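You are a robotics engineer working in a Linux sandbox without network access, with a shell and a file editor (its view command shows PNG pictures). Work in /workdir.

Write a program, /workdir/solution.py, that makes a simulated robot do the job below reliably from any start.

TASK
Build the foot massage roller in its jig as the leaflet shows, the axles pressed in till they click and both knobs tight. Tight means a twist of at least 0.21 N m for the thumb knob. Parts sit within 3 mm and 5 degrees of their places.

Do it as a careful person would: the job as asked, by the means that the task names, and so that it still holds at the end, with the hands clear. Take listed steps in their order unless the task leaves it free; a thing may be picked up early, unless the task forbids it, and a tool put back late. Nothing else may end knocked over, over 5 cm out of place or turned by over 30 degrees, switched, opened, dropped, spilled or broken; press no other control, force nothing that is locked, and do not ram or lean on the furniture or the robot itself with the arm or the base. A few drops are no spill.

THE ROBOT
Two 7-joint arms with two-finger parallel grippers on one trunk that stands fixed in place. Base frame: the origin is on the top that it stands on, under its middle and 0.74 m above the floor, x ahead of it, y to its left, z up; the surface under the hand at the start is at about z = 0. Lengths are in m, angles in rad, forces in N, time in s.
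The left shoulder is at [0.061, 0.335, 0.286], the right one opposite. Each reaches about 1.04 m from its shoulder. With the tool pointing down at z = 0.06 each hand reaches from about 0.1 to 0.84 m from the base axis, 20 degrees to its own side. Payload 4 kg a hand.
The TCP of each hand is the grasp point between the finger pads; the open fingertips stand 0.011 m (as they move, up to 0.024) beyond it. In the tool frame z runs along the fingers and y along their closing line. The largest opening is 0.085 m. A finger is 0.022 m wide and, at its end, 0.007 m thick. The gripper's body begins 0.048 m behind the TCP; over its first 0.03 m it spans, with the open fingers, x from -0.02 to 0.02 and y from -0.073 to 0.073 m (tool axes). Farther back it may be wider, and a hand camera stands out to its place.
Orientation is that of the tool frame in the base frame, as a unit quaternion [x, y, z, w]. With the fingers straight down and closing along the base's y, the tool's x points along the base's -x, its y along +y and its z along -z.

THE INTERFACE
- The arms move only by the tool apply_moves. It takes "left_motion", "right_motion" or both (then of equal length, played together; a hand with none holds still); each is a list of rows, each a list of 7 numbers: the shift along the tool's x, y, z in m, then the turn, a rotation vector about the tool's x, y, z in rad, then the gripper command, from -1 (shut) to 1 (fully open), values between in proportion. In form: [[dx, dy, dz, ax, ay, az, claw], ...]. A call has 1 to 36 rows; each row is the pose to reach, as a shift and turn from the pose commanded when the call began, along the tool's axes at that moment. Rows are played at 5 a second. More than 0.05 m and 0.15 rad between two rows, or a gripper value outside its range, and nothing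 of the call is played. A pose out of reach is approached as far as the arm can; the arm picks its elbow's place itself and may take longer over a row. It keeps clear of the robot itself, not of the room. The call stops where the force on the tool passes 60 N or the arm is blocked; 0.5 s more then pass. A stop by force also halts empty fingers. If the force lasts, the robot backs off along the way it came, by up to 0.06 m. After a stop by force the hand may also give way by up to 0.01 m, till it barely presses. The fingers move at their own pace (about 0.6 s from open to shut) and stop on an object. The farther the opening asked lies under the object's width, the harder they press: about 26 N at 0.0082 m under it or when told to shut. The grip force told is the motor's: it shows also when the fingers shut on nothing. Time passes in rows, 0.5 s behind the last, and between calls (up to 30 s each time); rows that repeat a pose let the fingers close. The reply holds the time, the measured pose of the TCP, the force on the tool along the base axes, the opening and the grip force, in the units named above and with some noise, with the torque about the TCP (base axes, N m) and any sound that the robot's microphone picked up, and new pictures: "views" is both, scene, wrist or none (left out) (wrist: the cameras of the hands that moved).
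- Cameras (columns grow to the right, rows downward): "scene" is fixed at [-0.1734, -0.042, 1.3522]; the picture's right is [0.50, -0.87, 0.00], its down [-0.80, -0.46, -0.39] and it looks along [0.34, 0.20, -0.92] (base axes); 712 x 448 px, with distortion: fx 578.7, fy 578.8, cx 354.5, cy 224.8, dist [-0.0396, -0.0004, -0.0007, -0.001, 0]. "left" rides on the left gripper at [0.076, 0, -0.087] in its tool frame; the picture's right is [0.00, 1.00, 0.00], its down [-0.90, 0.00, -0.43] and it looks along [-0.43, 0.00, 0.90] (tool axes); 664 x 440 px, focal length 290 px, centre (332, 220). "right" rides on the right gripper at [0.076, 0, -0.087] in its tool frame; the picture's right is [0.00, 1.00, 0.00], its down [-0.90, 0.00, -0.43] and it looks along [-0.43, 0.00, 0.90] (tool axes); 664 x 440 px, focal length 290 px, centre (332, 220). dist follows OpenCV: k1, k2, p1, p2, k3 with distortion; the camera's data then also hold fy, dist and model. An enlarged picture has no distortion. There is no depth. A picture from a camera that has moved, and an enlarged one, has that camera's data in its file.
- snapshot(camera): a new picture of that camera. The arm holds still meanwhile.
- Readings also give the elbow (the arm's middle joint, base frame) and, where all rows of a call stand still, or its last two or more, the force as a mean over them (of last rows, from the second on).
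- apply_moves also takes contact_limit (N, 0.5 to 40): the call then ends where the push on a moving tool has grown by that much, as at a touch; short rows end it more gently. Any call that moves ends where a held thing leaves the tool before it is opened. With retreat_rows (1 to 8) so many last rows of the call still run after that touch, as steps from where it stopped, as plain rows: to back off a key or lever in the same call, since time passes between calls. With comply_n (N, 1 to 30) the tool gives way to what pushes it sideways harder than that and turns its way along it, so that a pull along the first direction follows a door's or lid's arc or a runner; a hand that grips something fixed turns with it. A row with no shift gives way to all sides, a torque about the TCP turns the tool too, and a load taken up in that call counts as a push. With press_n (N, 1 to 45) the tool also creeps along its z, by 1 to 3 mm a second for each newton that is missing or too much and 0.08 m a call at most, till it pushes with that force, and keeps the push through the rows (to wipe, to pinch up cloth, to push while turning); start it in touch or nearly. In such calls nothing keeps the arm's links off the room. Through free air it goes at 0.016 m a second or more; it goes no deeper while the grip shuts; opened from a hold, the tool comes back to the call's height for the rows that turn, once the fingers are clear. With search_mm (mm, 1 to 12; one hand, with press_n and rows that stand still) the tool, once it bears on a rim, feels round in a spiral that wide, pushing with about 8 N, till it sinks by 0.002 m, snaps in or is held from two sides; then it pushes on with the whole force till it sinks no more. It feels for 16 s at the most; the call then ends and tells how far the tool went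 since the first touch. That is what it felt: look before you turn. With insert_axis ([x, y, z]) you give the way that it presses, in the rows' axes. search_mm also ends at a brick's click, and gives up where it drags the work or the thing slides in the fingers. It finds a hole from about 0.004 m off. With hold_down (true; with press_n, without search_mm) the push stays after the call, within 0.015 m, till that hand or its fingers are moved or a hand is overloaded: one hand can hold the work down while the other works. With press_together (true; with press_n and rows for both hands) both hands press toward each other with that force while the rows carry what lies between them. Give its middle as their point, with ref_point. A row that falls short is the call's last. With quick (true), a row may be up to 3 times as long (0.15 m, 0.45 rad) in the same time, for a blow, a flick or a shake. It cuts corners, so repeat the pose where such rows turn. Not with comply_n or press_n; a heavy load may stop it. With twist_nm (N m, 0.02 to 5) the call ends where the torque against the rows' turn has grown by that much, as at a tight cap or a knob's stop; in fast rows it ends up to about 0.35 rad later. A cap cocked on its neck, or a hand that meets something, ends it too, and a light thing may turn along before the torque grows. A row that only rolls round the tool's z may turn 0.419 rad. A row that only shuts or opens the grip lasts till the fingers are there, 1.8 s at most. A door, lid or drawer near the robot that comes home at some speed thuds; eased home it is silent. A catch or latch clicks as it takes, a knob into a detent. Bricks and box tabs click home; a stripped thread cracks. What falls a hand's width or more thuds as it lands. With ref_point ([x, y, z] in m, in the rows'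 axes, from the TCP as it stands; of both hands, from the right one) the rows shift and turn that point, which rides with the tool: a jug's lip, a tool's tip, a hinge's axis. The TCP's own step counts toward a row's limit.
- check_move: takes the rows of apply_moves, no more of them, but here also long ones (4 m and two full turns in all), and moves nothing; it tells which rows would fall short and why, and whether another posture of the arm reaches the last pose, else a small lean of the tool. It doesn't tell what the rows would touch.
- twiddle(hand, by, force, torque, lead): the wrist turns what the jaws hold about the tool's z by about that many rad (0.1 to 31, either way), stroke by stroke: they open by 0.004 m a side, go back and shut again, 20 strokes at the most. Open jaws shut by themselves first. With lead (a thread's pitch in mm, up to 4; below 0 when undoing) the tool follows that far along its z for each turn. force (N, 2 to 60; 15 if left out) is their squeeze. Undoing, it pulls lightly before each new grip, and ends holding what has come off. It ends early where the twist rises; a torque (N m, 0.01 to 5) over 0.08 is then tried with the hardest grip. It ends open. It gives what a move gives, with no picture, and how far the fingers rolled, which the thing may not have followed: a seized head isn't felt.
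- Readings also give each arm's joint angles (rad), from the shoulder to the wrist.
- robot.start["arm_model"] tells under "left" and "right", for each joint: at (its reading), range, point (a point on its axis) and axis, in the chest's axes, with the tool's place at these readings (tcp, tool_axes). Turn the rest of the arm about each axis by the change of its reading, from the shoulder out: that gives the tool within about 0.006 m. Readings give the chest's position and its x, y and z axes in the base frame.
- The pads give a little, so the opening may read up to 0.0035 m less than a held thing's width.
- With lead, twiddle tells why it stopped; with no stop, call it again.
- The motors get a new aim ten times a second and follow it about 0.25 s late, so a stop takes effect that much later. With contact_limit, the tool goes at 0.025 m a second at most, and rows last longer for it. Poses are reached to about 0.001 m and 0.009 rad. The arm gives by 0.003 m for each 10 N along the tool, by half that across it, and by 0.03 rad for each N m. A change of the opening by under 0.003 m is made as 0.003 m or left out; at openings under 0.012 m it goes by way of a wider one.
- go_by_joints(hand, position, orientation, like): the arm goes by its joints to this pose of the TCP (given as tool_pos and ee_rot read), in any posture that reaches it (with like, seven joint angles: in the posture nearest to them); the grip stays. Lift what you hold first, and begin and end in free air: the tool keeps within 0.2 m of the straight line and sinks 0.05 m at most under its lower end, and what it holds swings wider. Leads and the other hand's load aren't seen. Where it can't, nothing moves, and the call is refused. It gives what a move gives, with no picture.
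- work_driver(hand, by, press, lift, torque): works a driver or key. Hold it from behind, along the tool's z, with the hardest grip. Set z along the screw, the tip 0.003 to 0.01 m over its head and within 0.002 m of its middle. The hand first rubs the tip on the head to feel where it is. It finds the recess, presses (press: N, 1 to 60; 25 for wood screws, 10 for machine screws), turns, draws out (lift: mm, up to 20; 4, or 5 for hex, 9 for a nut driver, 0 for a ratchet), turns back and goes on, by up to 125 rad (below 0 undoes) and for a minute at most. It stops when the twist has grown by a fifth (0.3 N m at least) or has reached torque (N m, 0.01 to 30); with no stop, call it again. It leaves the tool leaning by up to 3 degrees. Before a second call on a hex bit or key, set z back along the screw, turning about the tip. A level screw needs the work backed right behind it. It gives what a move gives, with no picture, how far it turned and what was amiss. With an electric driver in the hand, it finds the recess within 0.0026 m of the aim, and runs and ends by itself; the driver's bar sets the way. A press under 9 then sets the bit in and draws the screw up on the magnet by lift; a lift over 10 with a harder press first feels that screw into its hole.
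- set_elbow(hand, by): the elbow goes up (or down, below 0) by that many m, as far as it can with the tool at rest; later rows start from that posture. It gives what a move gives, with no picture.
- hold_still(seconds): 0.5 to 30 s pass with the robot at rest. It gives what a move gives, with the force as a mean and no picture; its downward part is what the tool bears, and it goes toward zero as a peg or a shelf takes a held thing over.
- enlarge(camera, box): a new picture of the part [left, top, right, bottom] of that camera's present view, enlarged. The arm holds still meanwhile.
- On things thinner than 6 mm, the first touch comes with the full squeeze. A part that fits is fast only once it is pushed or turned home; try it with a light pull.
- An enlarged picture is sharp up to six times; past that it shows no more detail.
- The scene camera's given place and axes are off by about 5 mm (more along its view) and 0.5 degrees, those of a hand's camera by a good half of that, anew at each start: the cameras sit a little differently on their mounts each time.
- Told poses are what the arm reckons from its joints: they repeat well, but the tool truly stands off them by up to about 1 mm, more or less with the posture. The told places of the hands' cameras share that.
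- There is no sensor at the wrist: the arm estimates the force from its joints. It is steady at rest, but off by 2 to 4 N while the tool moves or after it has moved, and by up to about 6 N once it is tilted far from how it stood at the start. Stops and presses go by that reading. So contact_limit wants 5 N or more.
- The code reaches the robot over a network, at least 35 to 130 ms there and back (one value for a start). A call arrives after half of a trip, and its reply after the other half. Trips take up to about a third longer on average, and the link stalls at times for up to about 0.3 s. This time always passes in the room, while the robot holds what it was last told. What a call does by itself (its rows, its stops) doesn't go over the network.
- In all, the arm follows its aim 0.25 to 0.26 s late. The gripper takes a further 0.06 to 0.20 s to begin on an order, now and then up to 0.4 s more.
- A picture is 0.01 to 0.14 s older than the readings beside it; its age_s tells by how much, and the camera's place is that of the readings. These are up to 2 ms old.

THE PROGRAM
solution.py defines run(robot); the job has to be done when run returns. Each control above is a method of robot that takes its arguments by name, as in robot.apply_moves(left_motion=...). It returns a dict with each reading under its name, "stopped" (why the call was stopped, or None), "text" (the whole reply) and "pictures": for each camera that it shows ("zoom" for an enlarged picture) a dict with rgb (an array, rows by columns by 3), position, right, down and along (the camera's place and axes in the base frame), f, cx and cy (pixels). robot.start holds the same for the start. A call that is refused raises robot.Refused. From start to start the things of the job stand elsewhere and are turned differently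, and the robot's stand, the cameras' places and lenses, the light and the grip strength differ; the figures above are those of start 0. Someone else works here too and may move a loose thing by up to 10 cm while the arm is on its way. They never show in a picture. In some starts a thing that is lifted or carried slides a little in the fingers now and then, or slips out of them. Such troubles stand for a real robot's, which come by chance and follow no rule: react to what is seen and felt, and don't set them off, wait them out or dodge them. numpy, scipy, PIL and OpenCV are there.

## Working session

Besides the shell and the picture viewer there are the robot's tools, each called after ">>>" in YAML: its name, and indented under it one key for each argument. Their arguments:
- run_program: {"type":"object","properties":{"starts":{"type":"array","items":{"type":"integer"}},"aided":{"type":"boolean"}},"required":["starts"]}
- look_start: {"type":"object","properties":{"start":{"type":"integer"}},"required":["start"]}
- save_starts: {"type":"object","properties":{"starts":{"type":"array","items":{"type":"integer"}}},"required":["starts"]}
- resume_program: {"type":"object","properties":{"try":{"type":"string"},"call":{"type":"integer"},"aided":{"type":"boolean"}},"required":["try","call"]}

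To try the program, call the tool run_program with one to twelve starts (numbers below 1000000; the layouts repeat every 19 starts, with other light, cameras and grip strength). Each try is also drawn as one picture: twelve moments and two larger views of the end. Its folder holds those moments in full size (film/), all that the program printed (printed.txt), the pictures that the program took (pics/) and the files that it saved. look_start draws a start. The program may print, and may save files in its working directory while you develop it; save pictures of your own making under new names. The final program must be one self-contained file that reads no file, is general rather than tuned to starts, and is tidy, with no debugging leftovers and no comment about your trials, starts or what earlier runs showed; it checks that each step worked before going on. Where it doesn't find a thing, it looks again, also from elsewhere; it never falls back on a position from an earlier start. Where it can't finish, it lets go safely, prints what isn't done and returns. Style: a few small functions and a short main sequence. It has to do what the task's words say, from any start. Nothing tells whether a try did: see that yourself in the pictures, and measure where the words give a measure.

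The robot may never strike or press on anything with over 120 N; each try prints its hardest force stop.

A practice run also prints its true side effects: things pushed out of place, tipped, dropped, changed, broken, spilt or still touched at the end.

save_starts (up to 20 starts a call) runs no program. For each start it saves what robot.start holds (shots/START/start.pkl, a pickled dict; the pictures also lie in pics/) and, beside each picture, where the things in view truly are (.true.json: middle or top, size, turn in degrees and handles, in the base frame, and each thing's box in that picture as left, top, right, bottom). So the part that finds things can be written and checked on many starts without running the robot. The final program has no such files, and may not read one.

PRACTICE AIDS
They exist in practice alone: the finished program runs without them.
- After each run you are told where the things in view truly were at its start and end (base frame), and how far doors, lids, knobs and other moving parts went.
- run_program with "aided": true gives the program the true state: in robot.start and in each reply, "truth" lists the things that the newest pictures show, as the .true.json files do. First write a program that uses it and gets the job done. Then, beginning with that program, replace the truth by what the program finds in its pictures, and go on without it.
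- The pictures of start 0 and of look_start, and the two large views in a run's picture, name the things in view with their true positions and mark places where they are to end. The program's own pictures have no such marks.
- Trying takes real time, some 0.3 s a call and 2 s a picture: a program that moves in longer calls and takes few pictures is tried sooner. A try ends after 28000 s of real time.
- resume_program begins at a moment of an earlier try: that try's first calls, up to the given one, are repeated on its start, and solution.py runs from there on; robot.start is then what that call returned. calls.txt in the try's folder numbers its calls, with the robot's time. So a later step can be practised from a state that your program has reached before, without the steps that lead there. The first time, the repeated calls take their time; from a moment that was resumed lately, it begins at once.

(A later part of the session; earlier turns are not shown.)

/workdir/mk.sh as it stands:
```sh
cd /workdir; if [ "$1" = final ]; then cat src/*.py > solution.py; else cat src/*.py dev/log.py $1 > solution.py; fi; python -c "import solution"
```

```bash
cd /workdir && cat src/e_job.py; cat dev/log.py; cat dev/x4.py
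```

```text
# ---------------------------------------------------------------- handling

def lift_off(rot):
    """The short way up along the pads by which the fingers come to a part and leave with it."""
    closing = rot.apply([0, 1, 0])
    return 0.055 * unit(UP - closing * closing[2])


def approach(hand, move):
    """Bring the open hand over the part, and make sure that the arm can do the whole carry from there."""
    (pos, rot), end, z = tool_pose(*move.source), tool_pose(*move.target), carry_height(move.part.shape)
    hand.rise()
    hand.width = 0.082 if move.part.shape is PANEL else move.part.shape.width + PLAYS[0]
    arrived = hand.go_empty(hand.above(pos, CLEAR), rot)
    hand.untwist()
    lift = [(p, rot) for p in (pos + lift_off(rot), pos, pos + lift_off(rot), hand.above(pos, z))]
    if not (arrived and hand.could_play(lift)):
        hand.barred.append((pos, rot))
        return False
    if not hand.could_play(lift + hand.route(hand.above(end[0], z), end[1])[::-3][::-1] + [end]):
        hand.barred.append(end)
        return False
    return True


def pick(hand, part, grasp, opening):
    """Take the part, if it is still there, and lift it."""
    pos, rot = tool_pose(part, grasp)
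    seen = hand.line(pos + lift_off(rot), rot) and find_again(hand.look(), part)
    if not seen:
        hand.barred.append((pos, rot))
        return False
    pos, rot = tool_pose(seen, grasp)
    if hand.width > opening:
        hand.grip(opening)
    hand.line(pos + 0.001 * UP, rot, 0.005, contact_limit=10)
    if norm(hand.pos - pos) < 0.005:
        hand.settle(pos, rot)
        hand.grip(0)
    else:
        hand.barred.append((pos, rot))
    if not hand.holds(part.shape):
        hand.grip(opening)
    return hand.line(pos + lift_off(rot), rot, 0.015) and hand.rise(carry_height(part.shape)) and hand.holds(part.shape)


def let_go(hand):
    hand.grip(min(hand.gap + 0.01, 0.085))
    hand.line(hand.pos + 0.03 * UP, hand.rot, 0.015)
    hand.rise()


def put_down(hand, place, grasp):
    (pos, rot), z = tool_pose(place, grasp), carry_height(place.shape)
    if hand.rise(z) and hand.travel(hand.above(pos, z), rot) and hand.line(pos + 0.025 * UP, rot):
        hand.line(pos - 0.006 * UP, rot, 0.002, contact_limit=6)
        let_go(hand)


def drag(hand, pose, shift):
    """Set the shut fingertips on a part and draw it along."""
    pos, rot = pose[:3], Rot.from_quat(pose[3:])
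    hand.rise()
    hand.width = 0
    if hand.go_empty(hand.above(pos, CLEAR), rot) and hand.line(pos + 0.02 * UP, rot):
        hand.sink(pos[2] - 0.03)
        hand.press(6, 3)
        hand.line(hand.pos + shift, hand.rot, 0.003, press_n=6, insert_axis=rot.inv().apply(-UP).tolist())
    hand.barred.append((pos, rot))
    hand.rise()


def hover(hand, goal, grasp, entry):
    """Carry the held part till its foot stands a little over the height at which it enters its place."""
    pos, rot = tool_pose(goal, grasp)
    drop = pos[2] - goal.middle[2] + goal.shape.foot
    start = at_height(pos, entry + drop + 2 * SLIDE)
    if hand.travel(at_height(pos, carry_height(goal.shape)), rot) and hand.line(start, rot):
        hand.settle(start, rot, drop)
    return norm(hand.pos - start) < 0.004


def lower_on(hand, goal, grasp, entry):
    """Lower the held part to its place, feeling for the hole if need be; returns by how much the hand stops short."""
    if not hover(hand, goal, grasp, entry):
        return np.inf
    z = tool_pose(goal, grasp)[0][2]
    hand.sink(z - 0.001)
    if not hand.holds(goal.shape):  # it slipped out right over its place, where it can be taken again
        hand.grip(goal.shape.width + 0.012)
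        hand.sink(z)
        hand.grip(0)
    for _ in range(2):
        if hand.holds(goal.shape) and hand.pos[2] > z + SLIDE:
            hand.press(10, 4, search_mm=4)
            hand.sink(z - 0.001)
    return hand.pos[2] - z if hand.holds(goal.shape) else np.inf


def press_on_top(hand, part, force):
    """Press a part home with the shut fingertips; returns by how much its top then stands too high."""
    rot = swing(hand.rot.apply(UP), -UP) * hand.rot
    touch = part.middle + (part.shape.top + FINGERTIP) * UP
    hand.grip(0)
    hand.line(touch + 0.022 * UP, rot)
    hand.settle(touch + 0.022 * UP, rot)
    hand.sink(touch[2] - 0.003)
    hand.press(force, 8)
    proud = hand.pos[2] - touch[2]
    hand.rise()
    return proud


def press_in(hand, goal, grasp):
    """Press an axle in till it clicks: in the grip, and failing that from above."""
    clicks = hand.clicks
    short = lower_on(hand, goal, grasp, BASE_TOP)
    if hand.clicks == clicks and short < 2 * SLIDE and hand.rot.apply(UP)[2] < -0.9:
        hand.press(25, 7)
    if hand.clicks == clicks and short > SLIDE:
        return False
    let_go(hand)
    proud = press_on_top(hand, goal, 35) if hand.clicks == clicks else 0
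    if hand.clicks == clicks and proud > 0.002:
        raise Stuck("it does not click in")
    return hand.clicks > clicks or proud > -0.002


def slide_on(hand, goal, grasp):
    """Bring a roller or sleeve down its post as far as the fingers reach. If it slips out there, see if it is on."""
    if lower_on(hand, goal, grasp, ROD_TOP if goal.shape is SLEEVE else AXLE_TOP) < 2 * SLIDE:
        let_go(hand)
        return True
    if hand.holds(goal.shape) or norm((hand.pos - tool_pose(goal, grasp)[0])[:2]) > 0.03:
        return False
    let_go(hand)
    return is_on(hand, goal.seated())


def is_on(hand, part):
    """Whether wood of the part's colour shows both before its post and, on the far rim of its top, beside it."""
    top = part.ends()[1]
    view = hand.look_closely(hand.look_from(top + [0.2, 0, 0.21], top), top, 0.1)
    rim = laid(at_height(top, bearing(top - view.eye)), part.shape.width * np.array([[0.2, 0.28, 0], [0.2, -0.28, 0]]), top[2])
    points = np.vstack([top - 0.012 * UP, rim])
    match = (view.sample(view.red, points) > 0.03) & ((view.sample(view.pale, points) > 0.03) == part.pale)
    return match[0] and match[1:].any()


def lay_on(hand, goal, grasp):
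    """Bring the panel over the rods and axles, and feel that it lies on the sleeves."""
    if lower_on(hand, goal, grasp, ROD_TOP) > 2 * SLIDE:
        return False
    let_go(hand)
    if abs(press_on_top(hand, goal, 12)) > 0.003:
        raise Stuck("it does not sit on the sleeves")
    return True


def seat_knob(hand):
    """Feel the rod's end with the knob's rim, then dab round the middle till the knob sinks below that height."""
    start, rot = hand.pos, hand.rot

    def dab(offset, z):
        hand.line(at_height(hand.pos, z), rot)
        hand.settle(at_height(start + offset, z), rot)
        hand.press(8, 8)
        return hand.pos[2]

    hand.line(start + rot.apply([0, 0.006, 0]), rot)
    hand.sink(start[2] - 3 * SLIDE)
    rim = dab(rot.apply([0, 0.006, 0]), hand.pos[2] + 0.003)
    offsets = sorted((0.0021 * np.array([a + b / 2, 0.87 * b, 0]) for a in range(-2, 3) for b in range(-2, 3)), key=norm)
    return any(dab(rot.apply(offset), rim + 0.003) < rim - 0.003 for offset in offsets[:19]) and hand.holds(KNOB)


def screw_on(hand, goal, grasp):
    """Turn a knob down its rod till it has borne the twist twice; one that jams high on the thread is taken off again."""
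    if not (hover(hand, goal, grasp, ROD_TOP) and seat_knob(hand)):
        return False
    rolled, borne = 0, 0
    for twist in TWISTS:
        reply = hand.read(hand.robot.twiddle(hand=hand.side, by=31, lead=PITCH, torque=twist))
        rolled += reply["fingers rolled"]
        borne += "twist" in (reply["stopped"] or "")
        if borne == 2 or hand.gap < 0.01:
            break
    if borne and rolled > 25:
        let_go(hand)
        if abs(press_on_top(hand, goal.seated(), 8)) > 0.003:
            raise Stuck("it does not sit on the panel")
        return True
    hand.read(hand.robot.twiddle(hand=hand.side, by=-31, lead=-PITCH, torque=1.5 * TWISTS[0]))
    if hand.gap > KNOB.width + 0.003:
        raise Stuck("it jams on its rod")
    return False


# ---------------------------------------------------------------- the job

class Bench:
    """The two hands and what they know of the parts."""

    def __init__(self, robot):
        self.hands = [Hand(robot, side, self.known) for side in ("right", "left")]
        self.loose, self.fitted = [], [BASE]

    def known(self):
        return self.loose + self.fitted

    def use(self, hand):
        for other in self.hands:
            if other is not hand and not other.parked:
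                other.park()
        return hand

    def blocks(self, leave_out, fixtures=FLOORS + HOLDERS + RODS + PEGS + LEAFLET):
        """The blocks of the fixtures, the robot's three pillars and the known parts but one."""
        right, left = (hand.shoulder[:2] for hand in self.hands)
        robot = [(*right, 0, 0, 0.055, 0.35), (*left, 0, 0, 0.055, 0.35), (*((right + left) / 2 - [0.04, 0]), 0, 0, 0.06, 1)]
        return np.array(fixtures + robot + [block for part in self.known() if part is not leave_out for block in part.blocks()])

    def find_jig(self, hand):
        self.use(hand)
        for x, y in ((0.3, 0.14), (0.36, 0), (0.36, 0.28), (0.45, 0.14), (0.3, -0.14)):
            view = hand.look_from(np.array([x, y + 0.04 * hand.sign, 0.44]), np.array([x + 0.03, y, 0]))
            jigs = [pose for pose, rod_holes in hole_rows(view, BASE_TOP) if rod_holes < 2 and abs(pose[2]) < 1.5]
            panels = [pose for pose, rod_holes in hole_rows(view, PANEL_REST) if rod_holes == 2]
            panel = hand.calibrate(jigs[0], panels[0]) if jigs and panels else None
            if panel is not None:
                middle = laid([0, 0, -hand.jig[2]], at_height(panel - hand.jig, 0), PANEL_REST - PANEL.top)
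                self.loose = [Part(PANEL, middle, Rot.from_euler("z", panel[2] - hand.jig[2]), pale=True)]
                return
        raise Stuck("the jig was not found")

    def survey(self, x, y, wanted=None, worst_fit=1.35):
        """Look at the table round (x, y) from four sides, and add the parts that are new there."""
        centre = np.array([min(x, 0.12), y, 0])
        hand = self.use(min(self.hands, key=lambda h: norm(h.shoulder - centre) + 0.1 * h.parked))
        eyes = centre + np.array([[-0.04, -0.22, 0.44], [-0.12, 0, 0.48], [0.14, 0.04, 0.44], [-0.06, 0.24, 0.42]]) * [1, hand.sign, 1]
        views = [hand.look_from(eye, centre) for eye in eyes]
        if wanted is PANEL:
            self.loose += filter(None, [find_panel(views)])
            return
        leads = [(spot + 0.02 * UP, guesses_at(spot), []) for spot in wood_spots(views, centre) if self.is_new(spot)]
        if wanted in (AXLE, SLEEVE):
            leads += [(np.mean(guesses[0].ends(), axis=0), guesses, []) for guesses in fallen_guesses(views, centre, wanted)]
        for eye in eyes[::-1] if leads else []:
            wide = hand.look_from(eye, centre)
            for spot, _, close in leads:
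                if wide.shows(spot):
                    close.append(hand.look_closely(wide, spot, 0.17))
        fits = [identify(close, guesses) for _, guesses, close in leads if len(close) > 1]
        for miss, part in sorted(fits, key=lambda fit: fit[0]):
            lacking = sum(map(part.is_like, self.known())) < sum(part.is_like(goal) for goal, _ in leaflet())
            if miss < (worst_fit if lacking else 0.95) and self.is_new(np.mean(part.ends(), axis=0)):
                self.loose.append(part)

    def is_new(self, spot):
        """Whether the spot is on the mat and clear of the robot and the known parts."""
        return spot[0] < 0.31 and spot[1] > -0.46 and np.all(distances(spot, self.blocks(None, fixtures=[])) > 0.003)

    def find(self, goal):
        """The loose parts like goal, or just those that are in the way. If none is known, look for them."""
        side = 1 if goal.shape in ROLLERS else -1
        regions = iter([(0.05, 0.28), (0.1, 0), (-0.1, 0.15), (0.12, 0.36), (-0.1, 0.4), (0.05, -0.28), (-0.1, -0.1)])
        while not (parts := list(filter(goal.is_like, self.loose))):
            x, y = next(regions, (None, None))
            if x is None:
                raise Stuck("it was not found")
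            self.survey(x, side * y, goal.shape, worst_fit=1.55)
        return [part for part in parts if part.is_on_jig()] or parts

    def next_move(self, goal):
        """The next carry toward goal; if the parts for it are hemmed in, one that takes a neighbour away, or None."""
        parts = self.find(goal)
        neighbours = [part for part in self.loose if part not in parts and norm(part.middle - parts[0].middle) < 0.06]
        tasks = [(parts, goal)] + [([part], None) for part in neighbours]
        return next(filter(None, (plan(self.hands, *task, self.blocks, play) for task in tasks for play in PLAYS)), None)

    def drag_free(self, part):
        options = list(drags(self.hands, part, self.blocks(part)))
        self.loose.remove(part)
        if options:
            _, hand, pose, shift = min(options, key=lambda option: option[0])
            drag(self.use(hand), pose, shift)
        self.survey(*part.middle[:2], part.shape)

    def carry(self, move, goal, fasten):
        """Do one carry. True if the part is then fitted; otherwise it is looked for where it left the hand."""
        hand, aside = move.hand, move.refuge if move.target[0] is goal else move.target
        self.loose.remove(move.part)
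        if pick(hand, *move.source, move.opening) and move.target[0] is goal and fasten(hand, *move.target):
            return True
        for place in (aside, move.source):
            if hand.holds(move.part.shape):
                put_down(hand, *place)
        if hand.holds(move.part.shape):
            raise Stuck("it cannot be put back")
        let_go(hand)
        self.survey(*hand.pos[:2], move.part.shape)
        return False

    def fit(self, goal, fasten):
        """Bring a part like goal to its place, regrasping it as often as needed, and fasten it there."""
        for hand in self.hands:
            hand.barred = []
        for _ in range(15):
            move = self.next_move(goal)
            if not move:
                self.drag_free(self.find(goal)[0])
            elif approach(self.use(move.hand), move) and self.carry(move, goal, fasten):
                self.fitted.append(goal.seated())
                return
        raise Stuck("it does not go in")

    def let_go_safely(self):
        for hand in self.hands:
            if hand.width == 0 and hand.gap > 0.005:
                hand.sink(FINGERTIP)
                let_go(hand)


def leaflet():
    """The steps in their order, each a part at the place where the fingers leave it, and how it gets there."""
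    steps = [(Part(AXLE, at_height(hole, AXLE_TOP - AXLE.top)), press_in) for hole in AXLE_HOLES]
    stacks = [COLLAR_TOP] * 3
    layers = [((STUDDED, True), (RIBBED, False), (STUDDED, True)), ((STUDDED, False), (RIBBED, True), (STUDDED, False)),
              ((STUDDED, True), (RIBBED, True), (STUDDED, True)), (None, (RIBBED, False), None)]
    for k, (shape, pale) in [(k, roller) for layer in layers for k, roller in enumerate(layer) if roller]:
        seat = stacks[k] + shape.foot
        stacks[k] = seat + shape.top
        fall = max(AXLE_TOP - 0.058 - seat, 0)
        steps.append((Part(shape, at_height(AXLE_HOLES[k], seat + fall), pale=pale, fall=fall), slide_on))
    seat = BASE_TOP + SLEEVE.foot
    steps += [(Part(SLEEVE, at_height(hole, seat)), slide_on) for hole in ROD_HOLES]
    steps += [(Part(PANEL, (seat + SLEEVE.top + PANEL.foot) * UP, pale=True), lay_on)]
    seat += SLEEVE.top + 2 * PANEL.top + KNOB.foot
    return steps + [(Part(KNOB, at_height(hole, seat + 0.007), fall=0.007), screw_on) for hole in ROD_HOLES]


def run(robot):
    bench, steps = Bench(robot), leaflet()
    try:
        for hand in bench.hands:
            bench.find_jig(hand)
        bench.survey(0.05, 0.28)
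        bench.survey(0.05, -0.28)
        while steps:
            bench.fit(*steps[0])
            steps.pop(0)
    except (Stuck, robot.Refused) as trouble:
        print(f"Stopped at the {steps[0][0].shape.name}: {trouble}. Not fitted:", ", ".join(s[0].shape.name for s in steps))
        bench.let_go_safely()
    with suppress(Stuck):
        bench.use(None)


# ======== development logging
import pickle, traceback
np.set_printoptions(suppress=True, linewidth=250)
_REC=[]; _B=[None]
def _t(): return max(h.reply['time'] for h in _B[0].hands)
def _p(p): return 'None' if p is None else f"{'pale ' if p.pale else ''}{p.shape.name} {(p.middle*1000).round(1)} ax {p.axis.round(2)}"
def _pack(v):
    p=dict(v.picture); p['rgb']=cv2.imencode('.png',p['rgb'])[1]; return p
def _wrap(owner,name,after=None,before=None):
    f=getattr(owner,name) if owner else globals()[name]
    def g(*a,**k):
        if before: before(*a,**k)
        r=f(*a,**k)
        try:
            if after: after(r,*a,**k)
        except Exception: print('LOGERR',traceback.format_exc()[-300:])
        return r
    if owner: setattr(owner,name,g)
    else: globals()[name]=g
def _x(r): return [l for l in r['text'].split('\n') if not l.startswith(('left','right','chest','time'))]
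def _play(r,h,poses,**o):
    e=_x(h.reply); err=norm(h.pos-poses[-1][0]); rerr=(h.rot.inv()*poses[-1][1]).magnitude()
    if o.get('press_n') or e or err>0.008 or rerr>0.05: print('   play',h.reply['time'],h.side[0],(h.pos*1000).round(1),f'err {err*1000:.1f} {rerr:.2f}',{k:v for k,v in o.items() if k!='insert_axis'},'F',h.reply[h.side+'_wrist_force'],'gap',h.gap,e, h.reply[h.side+'_joint angles'] if not o else '')
_wrap(Hand,'play',_play)
_CUR=[None]
def _move(m,b,goal):
    if not m: return print(f'{_t():.0f} MOVE NONE FAILED',goal.shape.name)
    _CUR[0]=m.part.shape
    print(f'{_t():.0f} MOVE',m.hand.side,_p(m.source[0]),'lean',round(np.degrees(LEANS[m.source[1][0]%25])),*(['shift',m.source[1][0]//25]*int(m.source[1][0]>24)),*(['NARROW']*(m.opening<m.part.shape.width+0.01)),'head',m.source[1][1]*15,'->','GOAL' if m.target[0] is goal else 'rest',(m.target[0].middle*1000).round(),m.target[0].axis.round(1),'head',m.target[1][1]*15)
_wrap(Bench,'next_move',_move)
_wrap(Bench,'__init__',lambda r,b,robot:_B.__setitem__(0,b))
_wrap(None,'approach',lambda r,h,m: r or print('   APPROACH FAILED',(h.pos*1000).round(),h.reply[h.side+'_joint angles'],(h.barred[-1][0]*1000).round()))
_wrap(None,'pick',lambda r,*a: r or print('   PICK FAILED gap',a[0].gap))
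_wrap(None,'lower_on',lambda r,h,*a: print('   lowered' if r<0.018 else '   LOWER FAILED',round(r*1000,1),(h.pos*1000).round(1),h.gap,np.round(h.reply[h.side+'_joint angles'],1)))
_wrap(None,'press_on_top',lambda r,h,*a: print('   proud',round(r*1000,1)))
_wrap(None,'seat_knob',lambda r,h,*a: print('   seated' if r else '   SEAT FAILED',(h.pos*1000).round(1)))
def _again(r,v,p):
    s=None if p.shape is PANEL else fit_outline([v],p,np.eye(6)[:2])
    print('   again',r and ((r.middle-p.middle)*1000).round(1),s and round(misfit([v],s,False),2))
    h=[h for h in _B[0].hands if norm(h.pos-v.eye)<0.13][0]
    if not r: _REC.append(dict(kind='again',cal=(h.mount,h.jig,h.gain),wide=_pack(v),shape=p.shape.name,middle=p.middle,axis=p.axis,ok=bool(r),time=_t()))
_wrap(None,'find_again',_again)
def _ident(r,V,G):
    print('   seen' if r[0]<1.35 else '   no',G[0].middle[:2].round(3),len(V),_p(r[1]),round(r[0],2))
_wrap(None,'identify',_ident)
_wrap(None,'fit_mount',lambda r,*a: print('cal',(r[0]*1000).round(1),round(r[1],2)))
_wrap(Bench,'survey',before=lambda b,x,y,*a,**k: print(f'{_t():.0f} SURVEY {x:.2f} {y:.2f}'))
_wrap(None,'drag',lambda r,h,a,b: print('   DRAG',h.side,(a[:3]*1000).round(),(b[:3]*1000).round(),(h.pos*1000).round()))
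_VIEWS=[]
_wrap(Hand,'look',lambda r,h:_VIEWS.append(('wide',r,h,None)))
_wrap(Hand,'look_closely',lambda r,h,w,p,s:_VIEWS.append(('zoom',r,h,p)))
def _surveyed(r,b,x,y,wanted=None,**k):
    h=_VIEWS[0][2]
    _REC.append(dict(kind='survey',time=_t(),shape=wanted and wanted.name,cal=(h.mount,h.jig,h.gain),wide=[_pack(v[1]) for v in _VIEWS[:4]],zoom=[(v[3],_pack(v[1])) for v in _VIEWS if v[0]=='zoom'],centre=np.array([min(x,0.12),y,0]),truth=_TRUTH[-8:],
        loose=[(p.shape.name,p.middle,p.frame.as_quat(),p.pale) for p in _VIEWS[0][1].known]))
    mid=lambda p:sum(p.ends())/2; done=[]
    for t in [t for T in _TRUTH for t in T if wanted and wanted.name in t['name']]:
        c=Rot.from_euler('z',-h.jig[2]).apply(np.array(t['centre'])-at_height(h.jig,0))
        if all(norm(c-q)>0.008 for q in done+[mid(p) for p in _VIEWS[0][1].known]):
            done.append(c); e=min((mid(p)-c for p in b.known()),key=norm); print('   truly',t['name'],(c*1000).round(),t['tilt'],'err',(e*1000).round(1))
    _VIEWS.clear()
_TRUTH=[]
_wrap(Bench,'survey',_surveyed,lambda *a,**k:(_VIEWS.clear(),_TRUTH.clear()))
_run=run
def _spy(robot,name,show):
    f=getattr(robot,name)
    def g(**k):
        try: r=f(**k)
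        except robot.Refused as e: print('   REFUSED',name,e); raise
        show(r,k); return r
    setattr(robot,name,g)
def run(robot):
    _spy(robot,'twiddle',lambda r,k: print('   twiddle',r['time'],k,r[k['hand']+'_tool_pos'],r[k['hand']+'_moment'],_x(r)))
    _spy(robot,'go_by_joints',lambda r,k: print('   JOINTS',r['time'],np.round(k['like'],2),r[k['hand']+'_joint angles'],_x(r)))
    _spy(robot,'check_move',lambda r,k: 'fall short' in r['text'] and print('   CHECK',r['text'][:400].replace('\n',' ')))
    _spy(robot,'snapshot',lambda r,k: _TRUTH.append(r.get('truth') or []))
    try: _run(robot)
    except Exception: print('CRASH',traceback.format_exc())
    print(f'{_t():.0f} END')
    try:
        h=_B[0].hands[1]; ims=[]
        for eye in ([0.24,0.05,0.36],):
            w=h.look_from(np.array(eye),np.array([0,0,0.09])); ims.append(h.look_closely(w,np.array([0,0,0.1]),0.2).rgb[:,:,::-1])
            T=robot.snapshot(camera='left').get('truth') or []
        cv2.imwrite('final.png',np.hstack(ims)); h.park()
        for t in sorted(T,key=lambda t:t['name']): print('TRUE',t['name'],((np.array(t['centre'])-at_height(h.jig,0))*1000).round(),t['tilt'])
    except Exception: print(traceback.format_exc())
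    pickle.dump(_REC,open('rec.pkl','wb'))
    print(' '*3000)

# ======== experiment: let some parts fall on their way
_run4=_run; _hover=hover
def _run(robot):
    global hover
    rng=np.random.default_rng(int(robot.start['pictures']['scene']['rgb'].sum()%100000))
    drops={int(rng.integers(0,3)),*rng.choice(range(3,13),2).tolist(),int(rng.integers(13,15)),int(rng.integers(15,18))}
    if rng.random()<0.4: drops.discard(min(drops))
    print('DROPS',sorted(drops))
    def hover(h,goal,grasp,entry):
        n=len(_B[0].fitted)-1
        if n not in drops: return _hover(h,goal,grasp,entry)
        drops.discard(n)
        pos,rot=tool_pose(goal,grasp); R=h.route(at_height(pos,carry_height(goal.shape)),rot)
        k=int(rng.integers(-2,len(R)-1))
        R=R[:k+2] if k>=0 else [(h.pos,h.rot)]*2
        rows=h.rows(R+R[-1:]*2)
        for r in rows[h.side+'_motion'][max(k,0):]: r[6]=(goal.shape.width+0.008)/0.0425-1
        h.width=goal.shape.width+0.008; h.read(robot.apply_moves(**rows)); h.grip(0)
        print('   DROPPED',goal.shape.name,(h.pos*1000).round(),h.gap)
        return False
    _run4(robot)
```

```bash
cd /workdir && cd dev && sed -i 's/B.find(goal.shape,goal.pale)/B.find(goal)/' dry.py && timeout 500 python t24.py | grep -e "--" | head -40; ls ../runs | tail -5; df -h /workdir | tail -1
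```

```text
80.0 axle [54.0, -32.0, 21.0] [0.02, 1.0, -0.02] -- (-12, 'right', [56.0, -32.0, 51.0], [30.0, 0.0, 0.0])
76.x axle [104.0, -3.0, 21.0] [0.0, -1.0, -0.02] -- (-4, 'right', [103.0, -3.0, 51.0], [-30.0, 0.0, 0.0])
75.x axle [46.0, 3.0, 21.0] [-0.03, 1.0, -0.02] -- (-6, 'right', [48.0, 3.0, 50.0], [30.0, 0.0, 0.0])
81.x knob [55.0, 0.0, 28.0] [0.0, 1.0, 0.0] -- (13, 'left', [56.0, 0.0, 66.0], [30.0, 0.0, 0.0])
60.x panel [91.0, -10.0, 29.0] [0.0, 1.0, 0.0] -- (10, 'left', [92.0, -5.0, 68.0], [-15.0, -26.0, 0.0])
92.6 panel [77.0, 1.0, 37.0] [0.06, 1.0, 0.01] -- (11, 'left', [77.0, -5.0, 70.0], [0.0, 30.0, 0.0])
60.x panel [75.0, 0.0, 22.0] [0.0, 1.0, 0.0] -- (12, 'left', [81.0, -10.0, 53.0], [0.0, 30.0, 0.0])
94.5 panel [53.0, 8.0, 37.0] [-0.07, 0.99, -0.07] -- (13, 'right', [57.0, 9.0, 85.0], [30.0, 0.0, 0.0])
84.6 panel [33.0, 3.0, 51.0] [0.0, 0.99, -0.14] -- (32, 'left', [34.0, -87.0, 105.0], [30.0, 0.0, 0.0])
61.x panel [210.0, 100.0, 22.0] [0.0, 1.0, 0.0] -- (8, 'left', [210.0, 94.0, 54.0], [0.0, 30.0, 0.0])
94.7 ribbed  [143.0, 39.0, 27.0] [0.0, 0.0, 1.0] -- None
74.x sleeve [-50.0, 0.0, 24.0] [0.0, 1.0, 0.0] -- (-6, 'right', [-50.0, 1.0, 56.0], [-30.0, 0.0, 0.0])
72.x sleeve [99.0, 20.0, 24.0] [0.0, 1.0, 0.0] -- (14, 'right', [104.0, 27.0, 58.0], [-26.0, -15.0, -0.0])
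73.x sleeve [50.0, 0.0, 24.0] [0.0, 1.0, 0.0] -- (18, 'right', [51.0, -21.0, 56.0], [30.0, 0.0, 0.0])
79.x studded [101.0, 0.0, 31.0] [0.0, 1.0, 0.0] -- (11, 'left', [107.0, -3.0, 73.0], [-30.0, 0.0, 0.0])
78.x studded [58.0, 0.0, 31.0] [0.0, 1.0, 0.0] -- (4, 'left', [61.0, -2.0, 72.0], [15.0, -26.0, 0.0])
028_start97
028_start99
029_start101
030_start101
x010_start26
/dev/vda        252G  5.5G   76G   7% /
```

```bash
cd /workdir && sh mk.sh dev/x4.py && python -m pyflakes solution.py 2>/dev/null | head; cat dev/sum.sh; cat dev/show.sh; rm -rf runs/*/pics
```

```text
for d in /workdir/runs/$1_start*; do s=${d##*start}; echo "== $s ($((s%19))): $(sh /workdir/dev/show.sh $1 $s | grep -o "[A-Z]* FAILED\|Stopped.*\.\|CRASH\|REFUSED [a-z_]*\|proud.*\|seated\|left the tool\|^[0-9]* END\|rose to the torque" | uniq -c | sed -E 's/^ *1 //; s/^ *([0-9]+) ([a-zA-Z])/\1x \2/' | tr '\n' ';')"; done
# usage: show.sh run start fromtime totime
awk -v a=${3:-0} -v b=${4:-99999} '/^[0-9]+ (MOVE|SURVEY|END)/{t=$1} t>=a&&t<=b' /workdir/runs/$1_start$2/printed.txt | grep -v "^TRUE\|JOINTS\|^ *$" | sed -E 's/ \((left|right) hand\)//; s/the force on the tool changed by as much as was asked/CONTACT/; s/; the commanded pose[^]]*//; s/ +/ /g; s/\[ /[/g; s/ ax \[0. 0. 1.\]//; s/ \[0. 0. 1.\]//; s/the (left|right) tool went since the first touch/went/; s/\{.contact_limit.: ([0-9]+)\}/cl\1/' | cut -c1-${W:-210}
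```

>>> run_program:
  starts: [230,97,101,211]
  aided: true

```text
start 230: the program ran to its end; ended at 1827 s after 977 calls; force stops 0; side effects: none; picture: runs/031_start230/film.png
truly, at the start (base frame, m): side panel middle [0.367, 0.238, 0.034], turned -90.0 degrees; dark studded roller middle [0.433, 0.473, 0.032], turned -128.0 degrees; pale studded roller middle [0.192, 0.482, 0.032], turned -90.0 degrees; dark ribbed roller middle [0.321, 0.474, 0.027], turned 28.0 degrees; pale ribbed roller middle [0.272, 0.414, 0.027], turned -90.0 degrees; pale ribbed roller middle [0.324, 0.532, 0.027], turned -82.0 degrees; dark ribbed roller middle [0.222, 0.566, 0.027], turned -108.0 degrees; pale studded roller middle [0.326, 0.612, 0.032], turned -32.0 degrees; dark studded roller middle [0.125, 0.408, 0.018], turned 158.0 degrees; pale studded roller middle [0.401, 0.612, 0.032], turned -47.0 degrees; spacer sleeve middle [0.362, 0.018, 0.069], turned -90.0 degrees; spacer sleeve middle [0.362, -0.062, 0.069], turned -90.0 degrees; roller axle middle [0.277, 0.038, 0.085], turned -90.0 degrees; roller axle middle [0.277, -0.027, 0.085], turned -90.0 degrees; roller axle middle [0.277, -0.092, 0.085], turned -90.0 degrees; thumb knob middle [0.114, -0.07, 0.011], turned 58.0 degrees
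truly, at the end (base frame, m): side panel middle [0.222, 0.238, 0.148], turned -90.0 degrees; pale studded roller middle [0.233, 0.193, 0.121], turned 94.0 degrees; dark studded roller middle [0.234, 0.285, 0.085], turned 112.0 degrees; pale studded roller middle [0.234, 0.284, 0.05], turned 27.0 degrees; dark ribbed roller middle [0.233, 0.239, 0.045], turned -103.0 degrees; pale ribbed roller middle [0.233, 0.238, 0.099], turned 107.0 degrees; pale ribbed roller middle [0.234, 0.238, 0.072], turned -164.0 degrees; dark ribbed roller middle [0.233, 0.238, 0.125], turned 117.0 degrees; pale studded roller middle [0.233, 0.193, 0.05], turned -171.0 degrees; dark studded roller middle [0.232, 0.192, 0.085], turned 130.0 degrees; pale studded roller middle [0.234, 0.285, 0.121], turned -156.0 degrees; spacer sleeve middle [0.218, 0.144, 0.085], turned 6.0 degrees; spacer sleeve middle [0.218, 0.333, 0.085], turned 0.0 degrees; roller axle middle [0.233, 0.284, 0.085], turned -45.0 degrees; roller axle middle [0.233, 0.238, 0.085], turned -76.0 degrees; roller axle middle [0.233, 0.192, 0.085], turned -60.0 degrees

start 97: the program ran to its end; ended at 3258 s after 1998 calls; force stops 0; side effects: none; picture: runs/031_start97/film.png
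truly, at the start (base frame, m): side panel middle [0.367, 0.238, 0.034], turned -90.0 degrees; pale studded roller middle [0.123, 0.635, 0.018], turned -177.0 degrees; dark studded roller middle [0.433, 0.473, 0.032], turned -128.0 degrees; pale studded roller middle [0.192, 0.482, 0.032], turned -90.0 degrees; dark ribbed roller middle [0.321, 0.474, 0.027], turned 28.0 degrees; pale ribbed roller middle [0.272, 0.414, 0.027], turned -90.0 degrees; pale ribbed roller middle [0.324, 0.532, 0.027], turned -82.0 degrees; dark ribbed roller middle [0.222, 0.566, 0.027], turned -108.0 degrees; pale studded roller middle [0.326, 0.612, 0.032], turned -32.0 degrees; dark studded roller middle [0.125, 0.408, 0.018], turned 158.0 degrees; pale studded roller middle [0.401, 0.612, 0.032], turned -47.0 degrees; spacer sleeve middle [0.362, 0.018, 0.069], turned -90.0 degrees; spacer sleeve middle [0.362, -0.062, 0.069], turned -90.0 degrees; roller axle middle [0.277, 0.038, 0.085], turned -90.0 degrees; roller axle middle [0.277, -0.027, 0.085], turned -90.0 degrees; roller axle middle [0.277, -0.092, 0.085], turned -90.0 degrees
truly, at the end (base frame, m): side panel middle [0.223, 0.239, 0.148], turned -90.0 degrees; pale studded roller middle [0.234, 0.193, 0.121], turned 93.0 degrees; dark studded roller middle [0.234, 0.284, 0.085], turned 121.0 degrees; pale studded roller middle [0.234, 0.284, 0.05], turned -126.0 degrees; dark ribbed roller middle [0.234, 0.239, 0.045], turned -104.0 degrees; pale ribbed roller middle [0.234, 0.238, 0.072], turned 175.0 degrees; pale ribbed roller middle [0.234, 0.239, 0.099], turned -170.0 degrees; dark ribbed roller middle [0.234, 0.239, 0.125], turned 118.0 degrees; pale studded roller middle [0.234, 0.193, 0.05], turned -171.0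 degrees; dark studded roller middle [0.234, 0.193, 0.085], turned 129.0 degrees; pale studded roller middle [0.233, 0.284, 0.121], turned -136.0 degrees; spacer sleeve middle [0.219, 0.332, 0.085], turned -67.0 degrees; spacer sleeve middle [0.219, 0.144, 0.085], turned 128.0 degrees; roller axle middle [0.234, 0.192, 0.085], turned 24.0 degrees; roller axle middle [0.233, 0.284, 0.085], turned -45.0 degrees; roller axle middle [0.234, 0.238, 0.085], turned -60.0 degrees

start 101: the program ran to its end; ended at 1830 s after 1030 calls; force stops 0; side effects: none; picture: runs/031_start101/film.png
truly, at the start (base frame, m): side panel middle [0.417, -0.012, 0.034], turned -90.0 degrees; pale studded roller middle [0.164, 0.238, 0.018], turned 115.0 degrees; dark studded roller middle [0.494, 0.214, 0.032], turned 43.0 degrees; pale studded roller middle [0.222, 0.314, 0.032], turned -132.0 degrees; dark ribbed roller middle [0.355, 0.323, 0.027], turned 114.0 degrees; pale ribbed roller middle [0.269, 0.151, 0.027], turned 159.0 degrees; pale ribbed roller middle [0.463, 0.299, 0.027], turned 18.0 degrees; dark ribbed roller middle [0.151, 0.347, 0.013], turned -29.0 degrees; pale studded roller middle [0.43, 0.36, 0.032], turned -167.0 degrees; dark studded roller middle [0.16, 0.2, 0.017], turned 95.0 degrees; pale studded roller middle [0.357, 0.384, 0.032], turned 96.0 degrees; spacer sleeve middle [0.412, -0.232, 0.069], turned -90.0 degrees; spacer sleeve middle [0.412, -0.312, 0.069], turned -90.0 degrees; roller axle middle [0.327, -0.212, 0.085], turned -90.0 degrees; roller axle middle [0.327, -0.277, 0.085], turned -90.0 degrees; roller axle middle [0.327, -0.342, 0.085], turned -90.0 degrees
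truly, at the end (base frame, m): side panel middle [0.271, -0.011, 0.148], turned -90.0 degrees; pale studded roller middle [0.283, 0.034, 0.121], turned 99.0 degrees; dark studded roller middle [0.283, 0.034, 0.085], turned 139.0 degrees; pale studded roller middle [0.283, 0.034, 0.05], turned 173.0 degrees; dark ribbed roller middle [0.283, -0.012, 0.045], turned 112.0 degrees; pale ribbed roller middle [0.283, -0.011, 0.099], turned 114.0 degrees; pale ribbed roller middle [0.283, -0.011, 0.072], turned -41.0 degrees; dark ribbed roller middle [0.283, -0.011, 0.125], turned -1.0 degrees; pale studded roller middle [0.283, -0.058, 0.05], turned 109.0 degrees; dark studded roller middle [0.283, -0.058, 0.085], turned -110.0 degrees; pale studded roller middle [0.283, -0.057, 0.121], turned 4.0 degrees; spacer sleeve middle [0.267, 0.082, 0.085], turned -40.0 degrees; spacer sleeve middle [0.268, -0.106, 0.085], turned -45.0 degrees; roller axle middle [0.283, -0.058, 0.085], turned 46.0 degrees; roller axle middle [0.283, 0.034, 0.085], turned -30.0 degrees; roller axle middle [0.283, -0.012, 0.085], turned -30.0 degrees

start 211: the program ran to its end; ended at 1628 s after 977 calls; force stops 0; side effects: none; picture: runs/031_start211/film.png
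truly, at the start (base frame, m): side panel middle [0.367, 0.238, 0.034], turned -90.0 degrees; pale studded roller middle [0.123, 0.635, 0.018], turned -177.0 degrees; dark studded roller middle [0.433, 0.473, 0.032], turned -128.0 degrees; pale studded roller middle [0.192, 0.482, 0.032], turned -90.0 degrees; dark ribbed roller middle [0.321, 0.474, 0.027], turned 28.0 degrees; pale ribbed roller middle [0.272, 0.414, 0.027], turned -90.0 degrees; pale ribbed roller middle [0.324, 0.532, 0.027], turned -82.0 degrees; dark ribbed roller middle [0.222, 0.566, 0.027], turned -108.0 degrees; pale studded roller middle [0.326, 0.612, 0.032], turned -32.0 degrees; pale studded roller middle [0.401, 0.612, 0.032], turned -47.0 degrees; spacer sleeve middle [0.362, 0.018, 0.069], turned -90.0 degrees; spacer sleeve middle [0.362, -0.062, 0.069], turned -90.0 degrees; roller axle middle [0.277, 0.038, 0.085], turned -90.0 degrees; roller axle middle [0.277, -0.027, 0.085], turned -90.0 degrees; roller axle middle [0.277, -0.092, 0.085], turned -90.0 degrees; thumb knob middle [0.114, -0.07, 0.011], turned 58.0 degrees
truly, at the end (base frame, m): side panel middle [0.303, 0.344, 0.022], turned -97.0 degrees; pale studded roller middle [0.234, 0.192, 0.121], turned 93.0 degrees; dark studded roller middle [0.233, 0.284, 0.085], turned 116.0 degrees; pale studded roller middle [0.233, 0.285, 0.05], turned -127.0 degrees; dark ribbed roller middle [0.233, 0.238, 0.045], turned -101.0 degrees; pale ribbed roller middle [0.233, 0.238, 0.072], turned 174.0 degrees; pale ribbed roller middle [0.233, 0.238, 0.099], turned 172.0 degrees; dark ribbed roller middle [0.233, 0.238, 0.125], turned 128.0 degrees; pale studded roller middle [0.234, 0.193, 0.05], turned -173.0 degrees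; dark studded roller middle [0.234, 0.192, 0.085], turned 91.0 degrees; pale studded roller middle [0.234, 0.284, 0.121], turned -127.0 degrees; spacer sleeve middle [0.218, 0.333, 0.085], turned 0.0 degrees; spacer sleeve middle [0.218, 0.144, 0.085], turned -142.0 degrees; roller axle middle [0.233, 0.192, 0.085], turned -135.0 degrees; roller axle middle [0.234, 0.284, 0.085], turned -45.0 degrees; roller axle middle [0.233, 0.238, 0.085], turned -60.0 degrees
```

```bash
cd /workdir && sh dev/sum.sh 031; W=200 sh dev/show.sh 031 211 1350 | tail -70
```

```text
== 101 (6): LOWER FAILED;proud -0.1;3x LOWER FAILED;proud -0.1;seated;proud -0.3;seated;proud -0.6;1814x END;
== 211 (2): REFUSED go_by_joints;LOWER FAILED;REFUSED go_by_joints;proud -0.1;4x LOWER FAILED;14x NONE FAILED;Stopped at the panel: it does not go in.;1621x END;
== 230 (2): REFUSED go_by_joints;2x LOWER FAILED;PICK FAILED;2x LOWER FAILED;proud 0.1;seated;2x rose to the torque;proud -1.0;seated;2x rose to the torque;proud -1.2;1819x END;
== 97 (2): REFUSED go_by_joints;LOWER FAILED;REFUSED go_by_joints;proud 0.2;2x LOWER FAILED;REFUSED go_by_joints;LOWER FAILED;REFUSED go_by_joints;2x LOWER FAILED;REFUSED go_by_joints;PICK FAILED;REFUSED go_by_joints;2x PICK FAILED;REFUSED go_by_joints;LOWER FAILED;proud 0.2;seated;2x rose to the torque;proud -0.8;Stopped at the knob: it does not go in.;3246x END;
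1355 MOVE NONE FAILED panel
 play 1366.9 l [83.1 48.5 56.2] err 31.7 0.00 cl8 F [0.1, 0.3, 0.8] gap 0.0 ["stopped in row 7: CONTACT] 
 play 1368.1 l [83.1 48.4 56.1] err 0.1 0.00 {'press_n': 6} F [-0.4, -0.1, 6.3] gap 0.0 [] 
 play 1370.8 l [110.8 48.8 55.7] err 2.4 0.01 {'press_n': 6} F [-3.5, 0.3, 7.6] gap 0.0 [] 
 DRAG left [83. 49. 54.] [30. 0. 0.] [111. 48. 209.]
1373 SURVEY 0.09 0.04
 truly side panel [86. 43. 22.] 0 err [-0.4 0.9 1.8]
1382 MOVE NONE FAILED panel
 play 1400.1 r [83. -1.3 53.8] err 27.4 0.00 cl8 F [2.5, -1.2, 4.6] gap 0.0 ["stopped in row 8: CONTACT] 
 play 1401.3 r [83. -1.1 53.8] err 0.2 0.00 {'press_n': 6} F [2.6, -1.1, 5.8] gap 0.0 [] 
 play 1404.1 r [111.9 -0.4 53.7] err 1.3 0.00 {'press_n': 6} F [-1.7, -0.3, 7.0] gap 0.0 [] 
 DRAG right [82. -1. 56.] [30. 0. 0.] [111. -1. 208.]
1406 SURVEY 0.09 0.04
 truly side panel [86. 43. 22.] 0 err [-0.6 1. 1.3]
1431 MOVE NONE FAILED panel
 play 1442.8 l [88. -4.4 56. ] err 31.0 0.00 cl8 F [0.5, -1.4, 1.1] gap 0.0 ["stopped in row 7: CONTACT] 
 play 1444.0 l [88. -4.4 55.9] err 0.1 0.00 {'press_n': 6} F [-0.1, -1.0, 6.0] gap 0.0 [] 
 play 1446.8 l [118.1 -4.8 54.5] err 1.4 0.00 {'press_n': 6} F [-2.1, -2.6, 2.4] gap 0.0 [] 
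 DRAG left [88. -5. 55.] [30. 0. 0.] [118. -5. 210.]
1448 SURVEY 0.09 0.04
 truly side panel [86. 43. 22.] 0 err [0.3 0.3 1.3]
1465 MOVE NONE FAILED panel
 play 1474.7 l [84. 90.3 56.1] err 31.9 0.00 cl8 F [1.0, -1.6, 0.9] gap 0.0 ["stopped in row 7: CONTACT] 
 play 1475.9 l [83.9 90.3 56. ] err 0.1 0.00 {'press_n': 6} F [0.4, -1.7, 6.1] gap 0.0 [] 
 play 1478.6 l [115.3 90.2 55.3] err 1.6 0.01 {'press_n': 6} F [-1.0, -1.1, 0.3] gap 0.0 [] 
 DRAG left [84. 91. 54.] [30. 0. 0.] [112. 90. 209.]
1480 SURVEY 0.09 0.04
 truly side panel [81. 48. 22.] 0 err [-1.1 0.9 1.7]
1490 MOVE NONE FAILED panel
 play 1512.1 r [84.4 110.3 56. ] err 30.5 0.00 cl8 F [3.5, -0.8, 2.7] gap 0.0 ["stopped in row 8: CONTACT] 
 play 1513.3 r [84.3 110.3 56. ] err 0.1 0.00 {'press_n': 6} F [3.4, -2.5, 6.5] gap 0.0 [] 
 play 1515.8 r [107.3 96.6 56. ] err 3.3 0.01 {'press_n': 6} F [-0.3, 0.6, 7.3] gap 0.0 [] 
 DRAG right [84. 110. 56.] [26. -15. 0.] [109. 95. 206.]
1518 SURVEY 0.08 0.05
 truly side panel [81. 49. 22.] 0 err [-0.8 0.4 1. ]
1547 MOVE NONE FAILED panel
 play 1558.6 l [88.7 94.2 55.9] err 31.1 0.00 cl8 F [-0.4, -0.6, 1.6] gap 0.0 ["stopped in row 7: CONTACT] 
 play 1559.8 l [88.5 94. 55.9] err 0.3 0.00 {'press_n': 6} F [-1.1, -1.1, 6.6] gap 0.0 [] 
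 play 1562.6 l [88.6 123.2 55.9] err 0.8 0.00 {'press_n': 6} F [0.7, -5.4, 6.3] gap 0.0 [] 
 DRAG left [90. 93. 55.] [0. 30. 0.] [89. 123. 208.]
1565 SURVEY 0.08 0.05
 truly side panel [81. 77. 22.] 0 err [-0.7 0.8 1.6]
1575 MOVE NONE FAILED panel
 play 1590.2 l [95.6 137.5 56. ] err 31.0 0.01 cl8 F [1.5, -1.3, -0.2] gap 0.0 ["stopped in row 7: CONTACT] 
 play 1591.4 l [95.5 137.5 55.9] err 0.1 0.00 {'press_n': 6} F [0.4, -1.6, 7.8] gap 0.0 [] 
 play 1594.1 l [95.9 167.4 55.8] err 0.5 0.00 {'press_n': 6} F [1.3, -4.5, 6.5] gap 0.0 [] 
 DRAG left [96. 138. 55.] [0. 30. 0.] [96. 167. 208.]
1596 SURVEY 0.08 0.08
 truly side panel [82. 106. 22.] 0 err [-0.4 0.1 1.4]
Stopped at the panel: it does not go in. Not fitted: panel, knob, knob
1621 END
```

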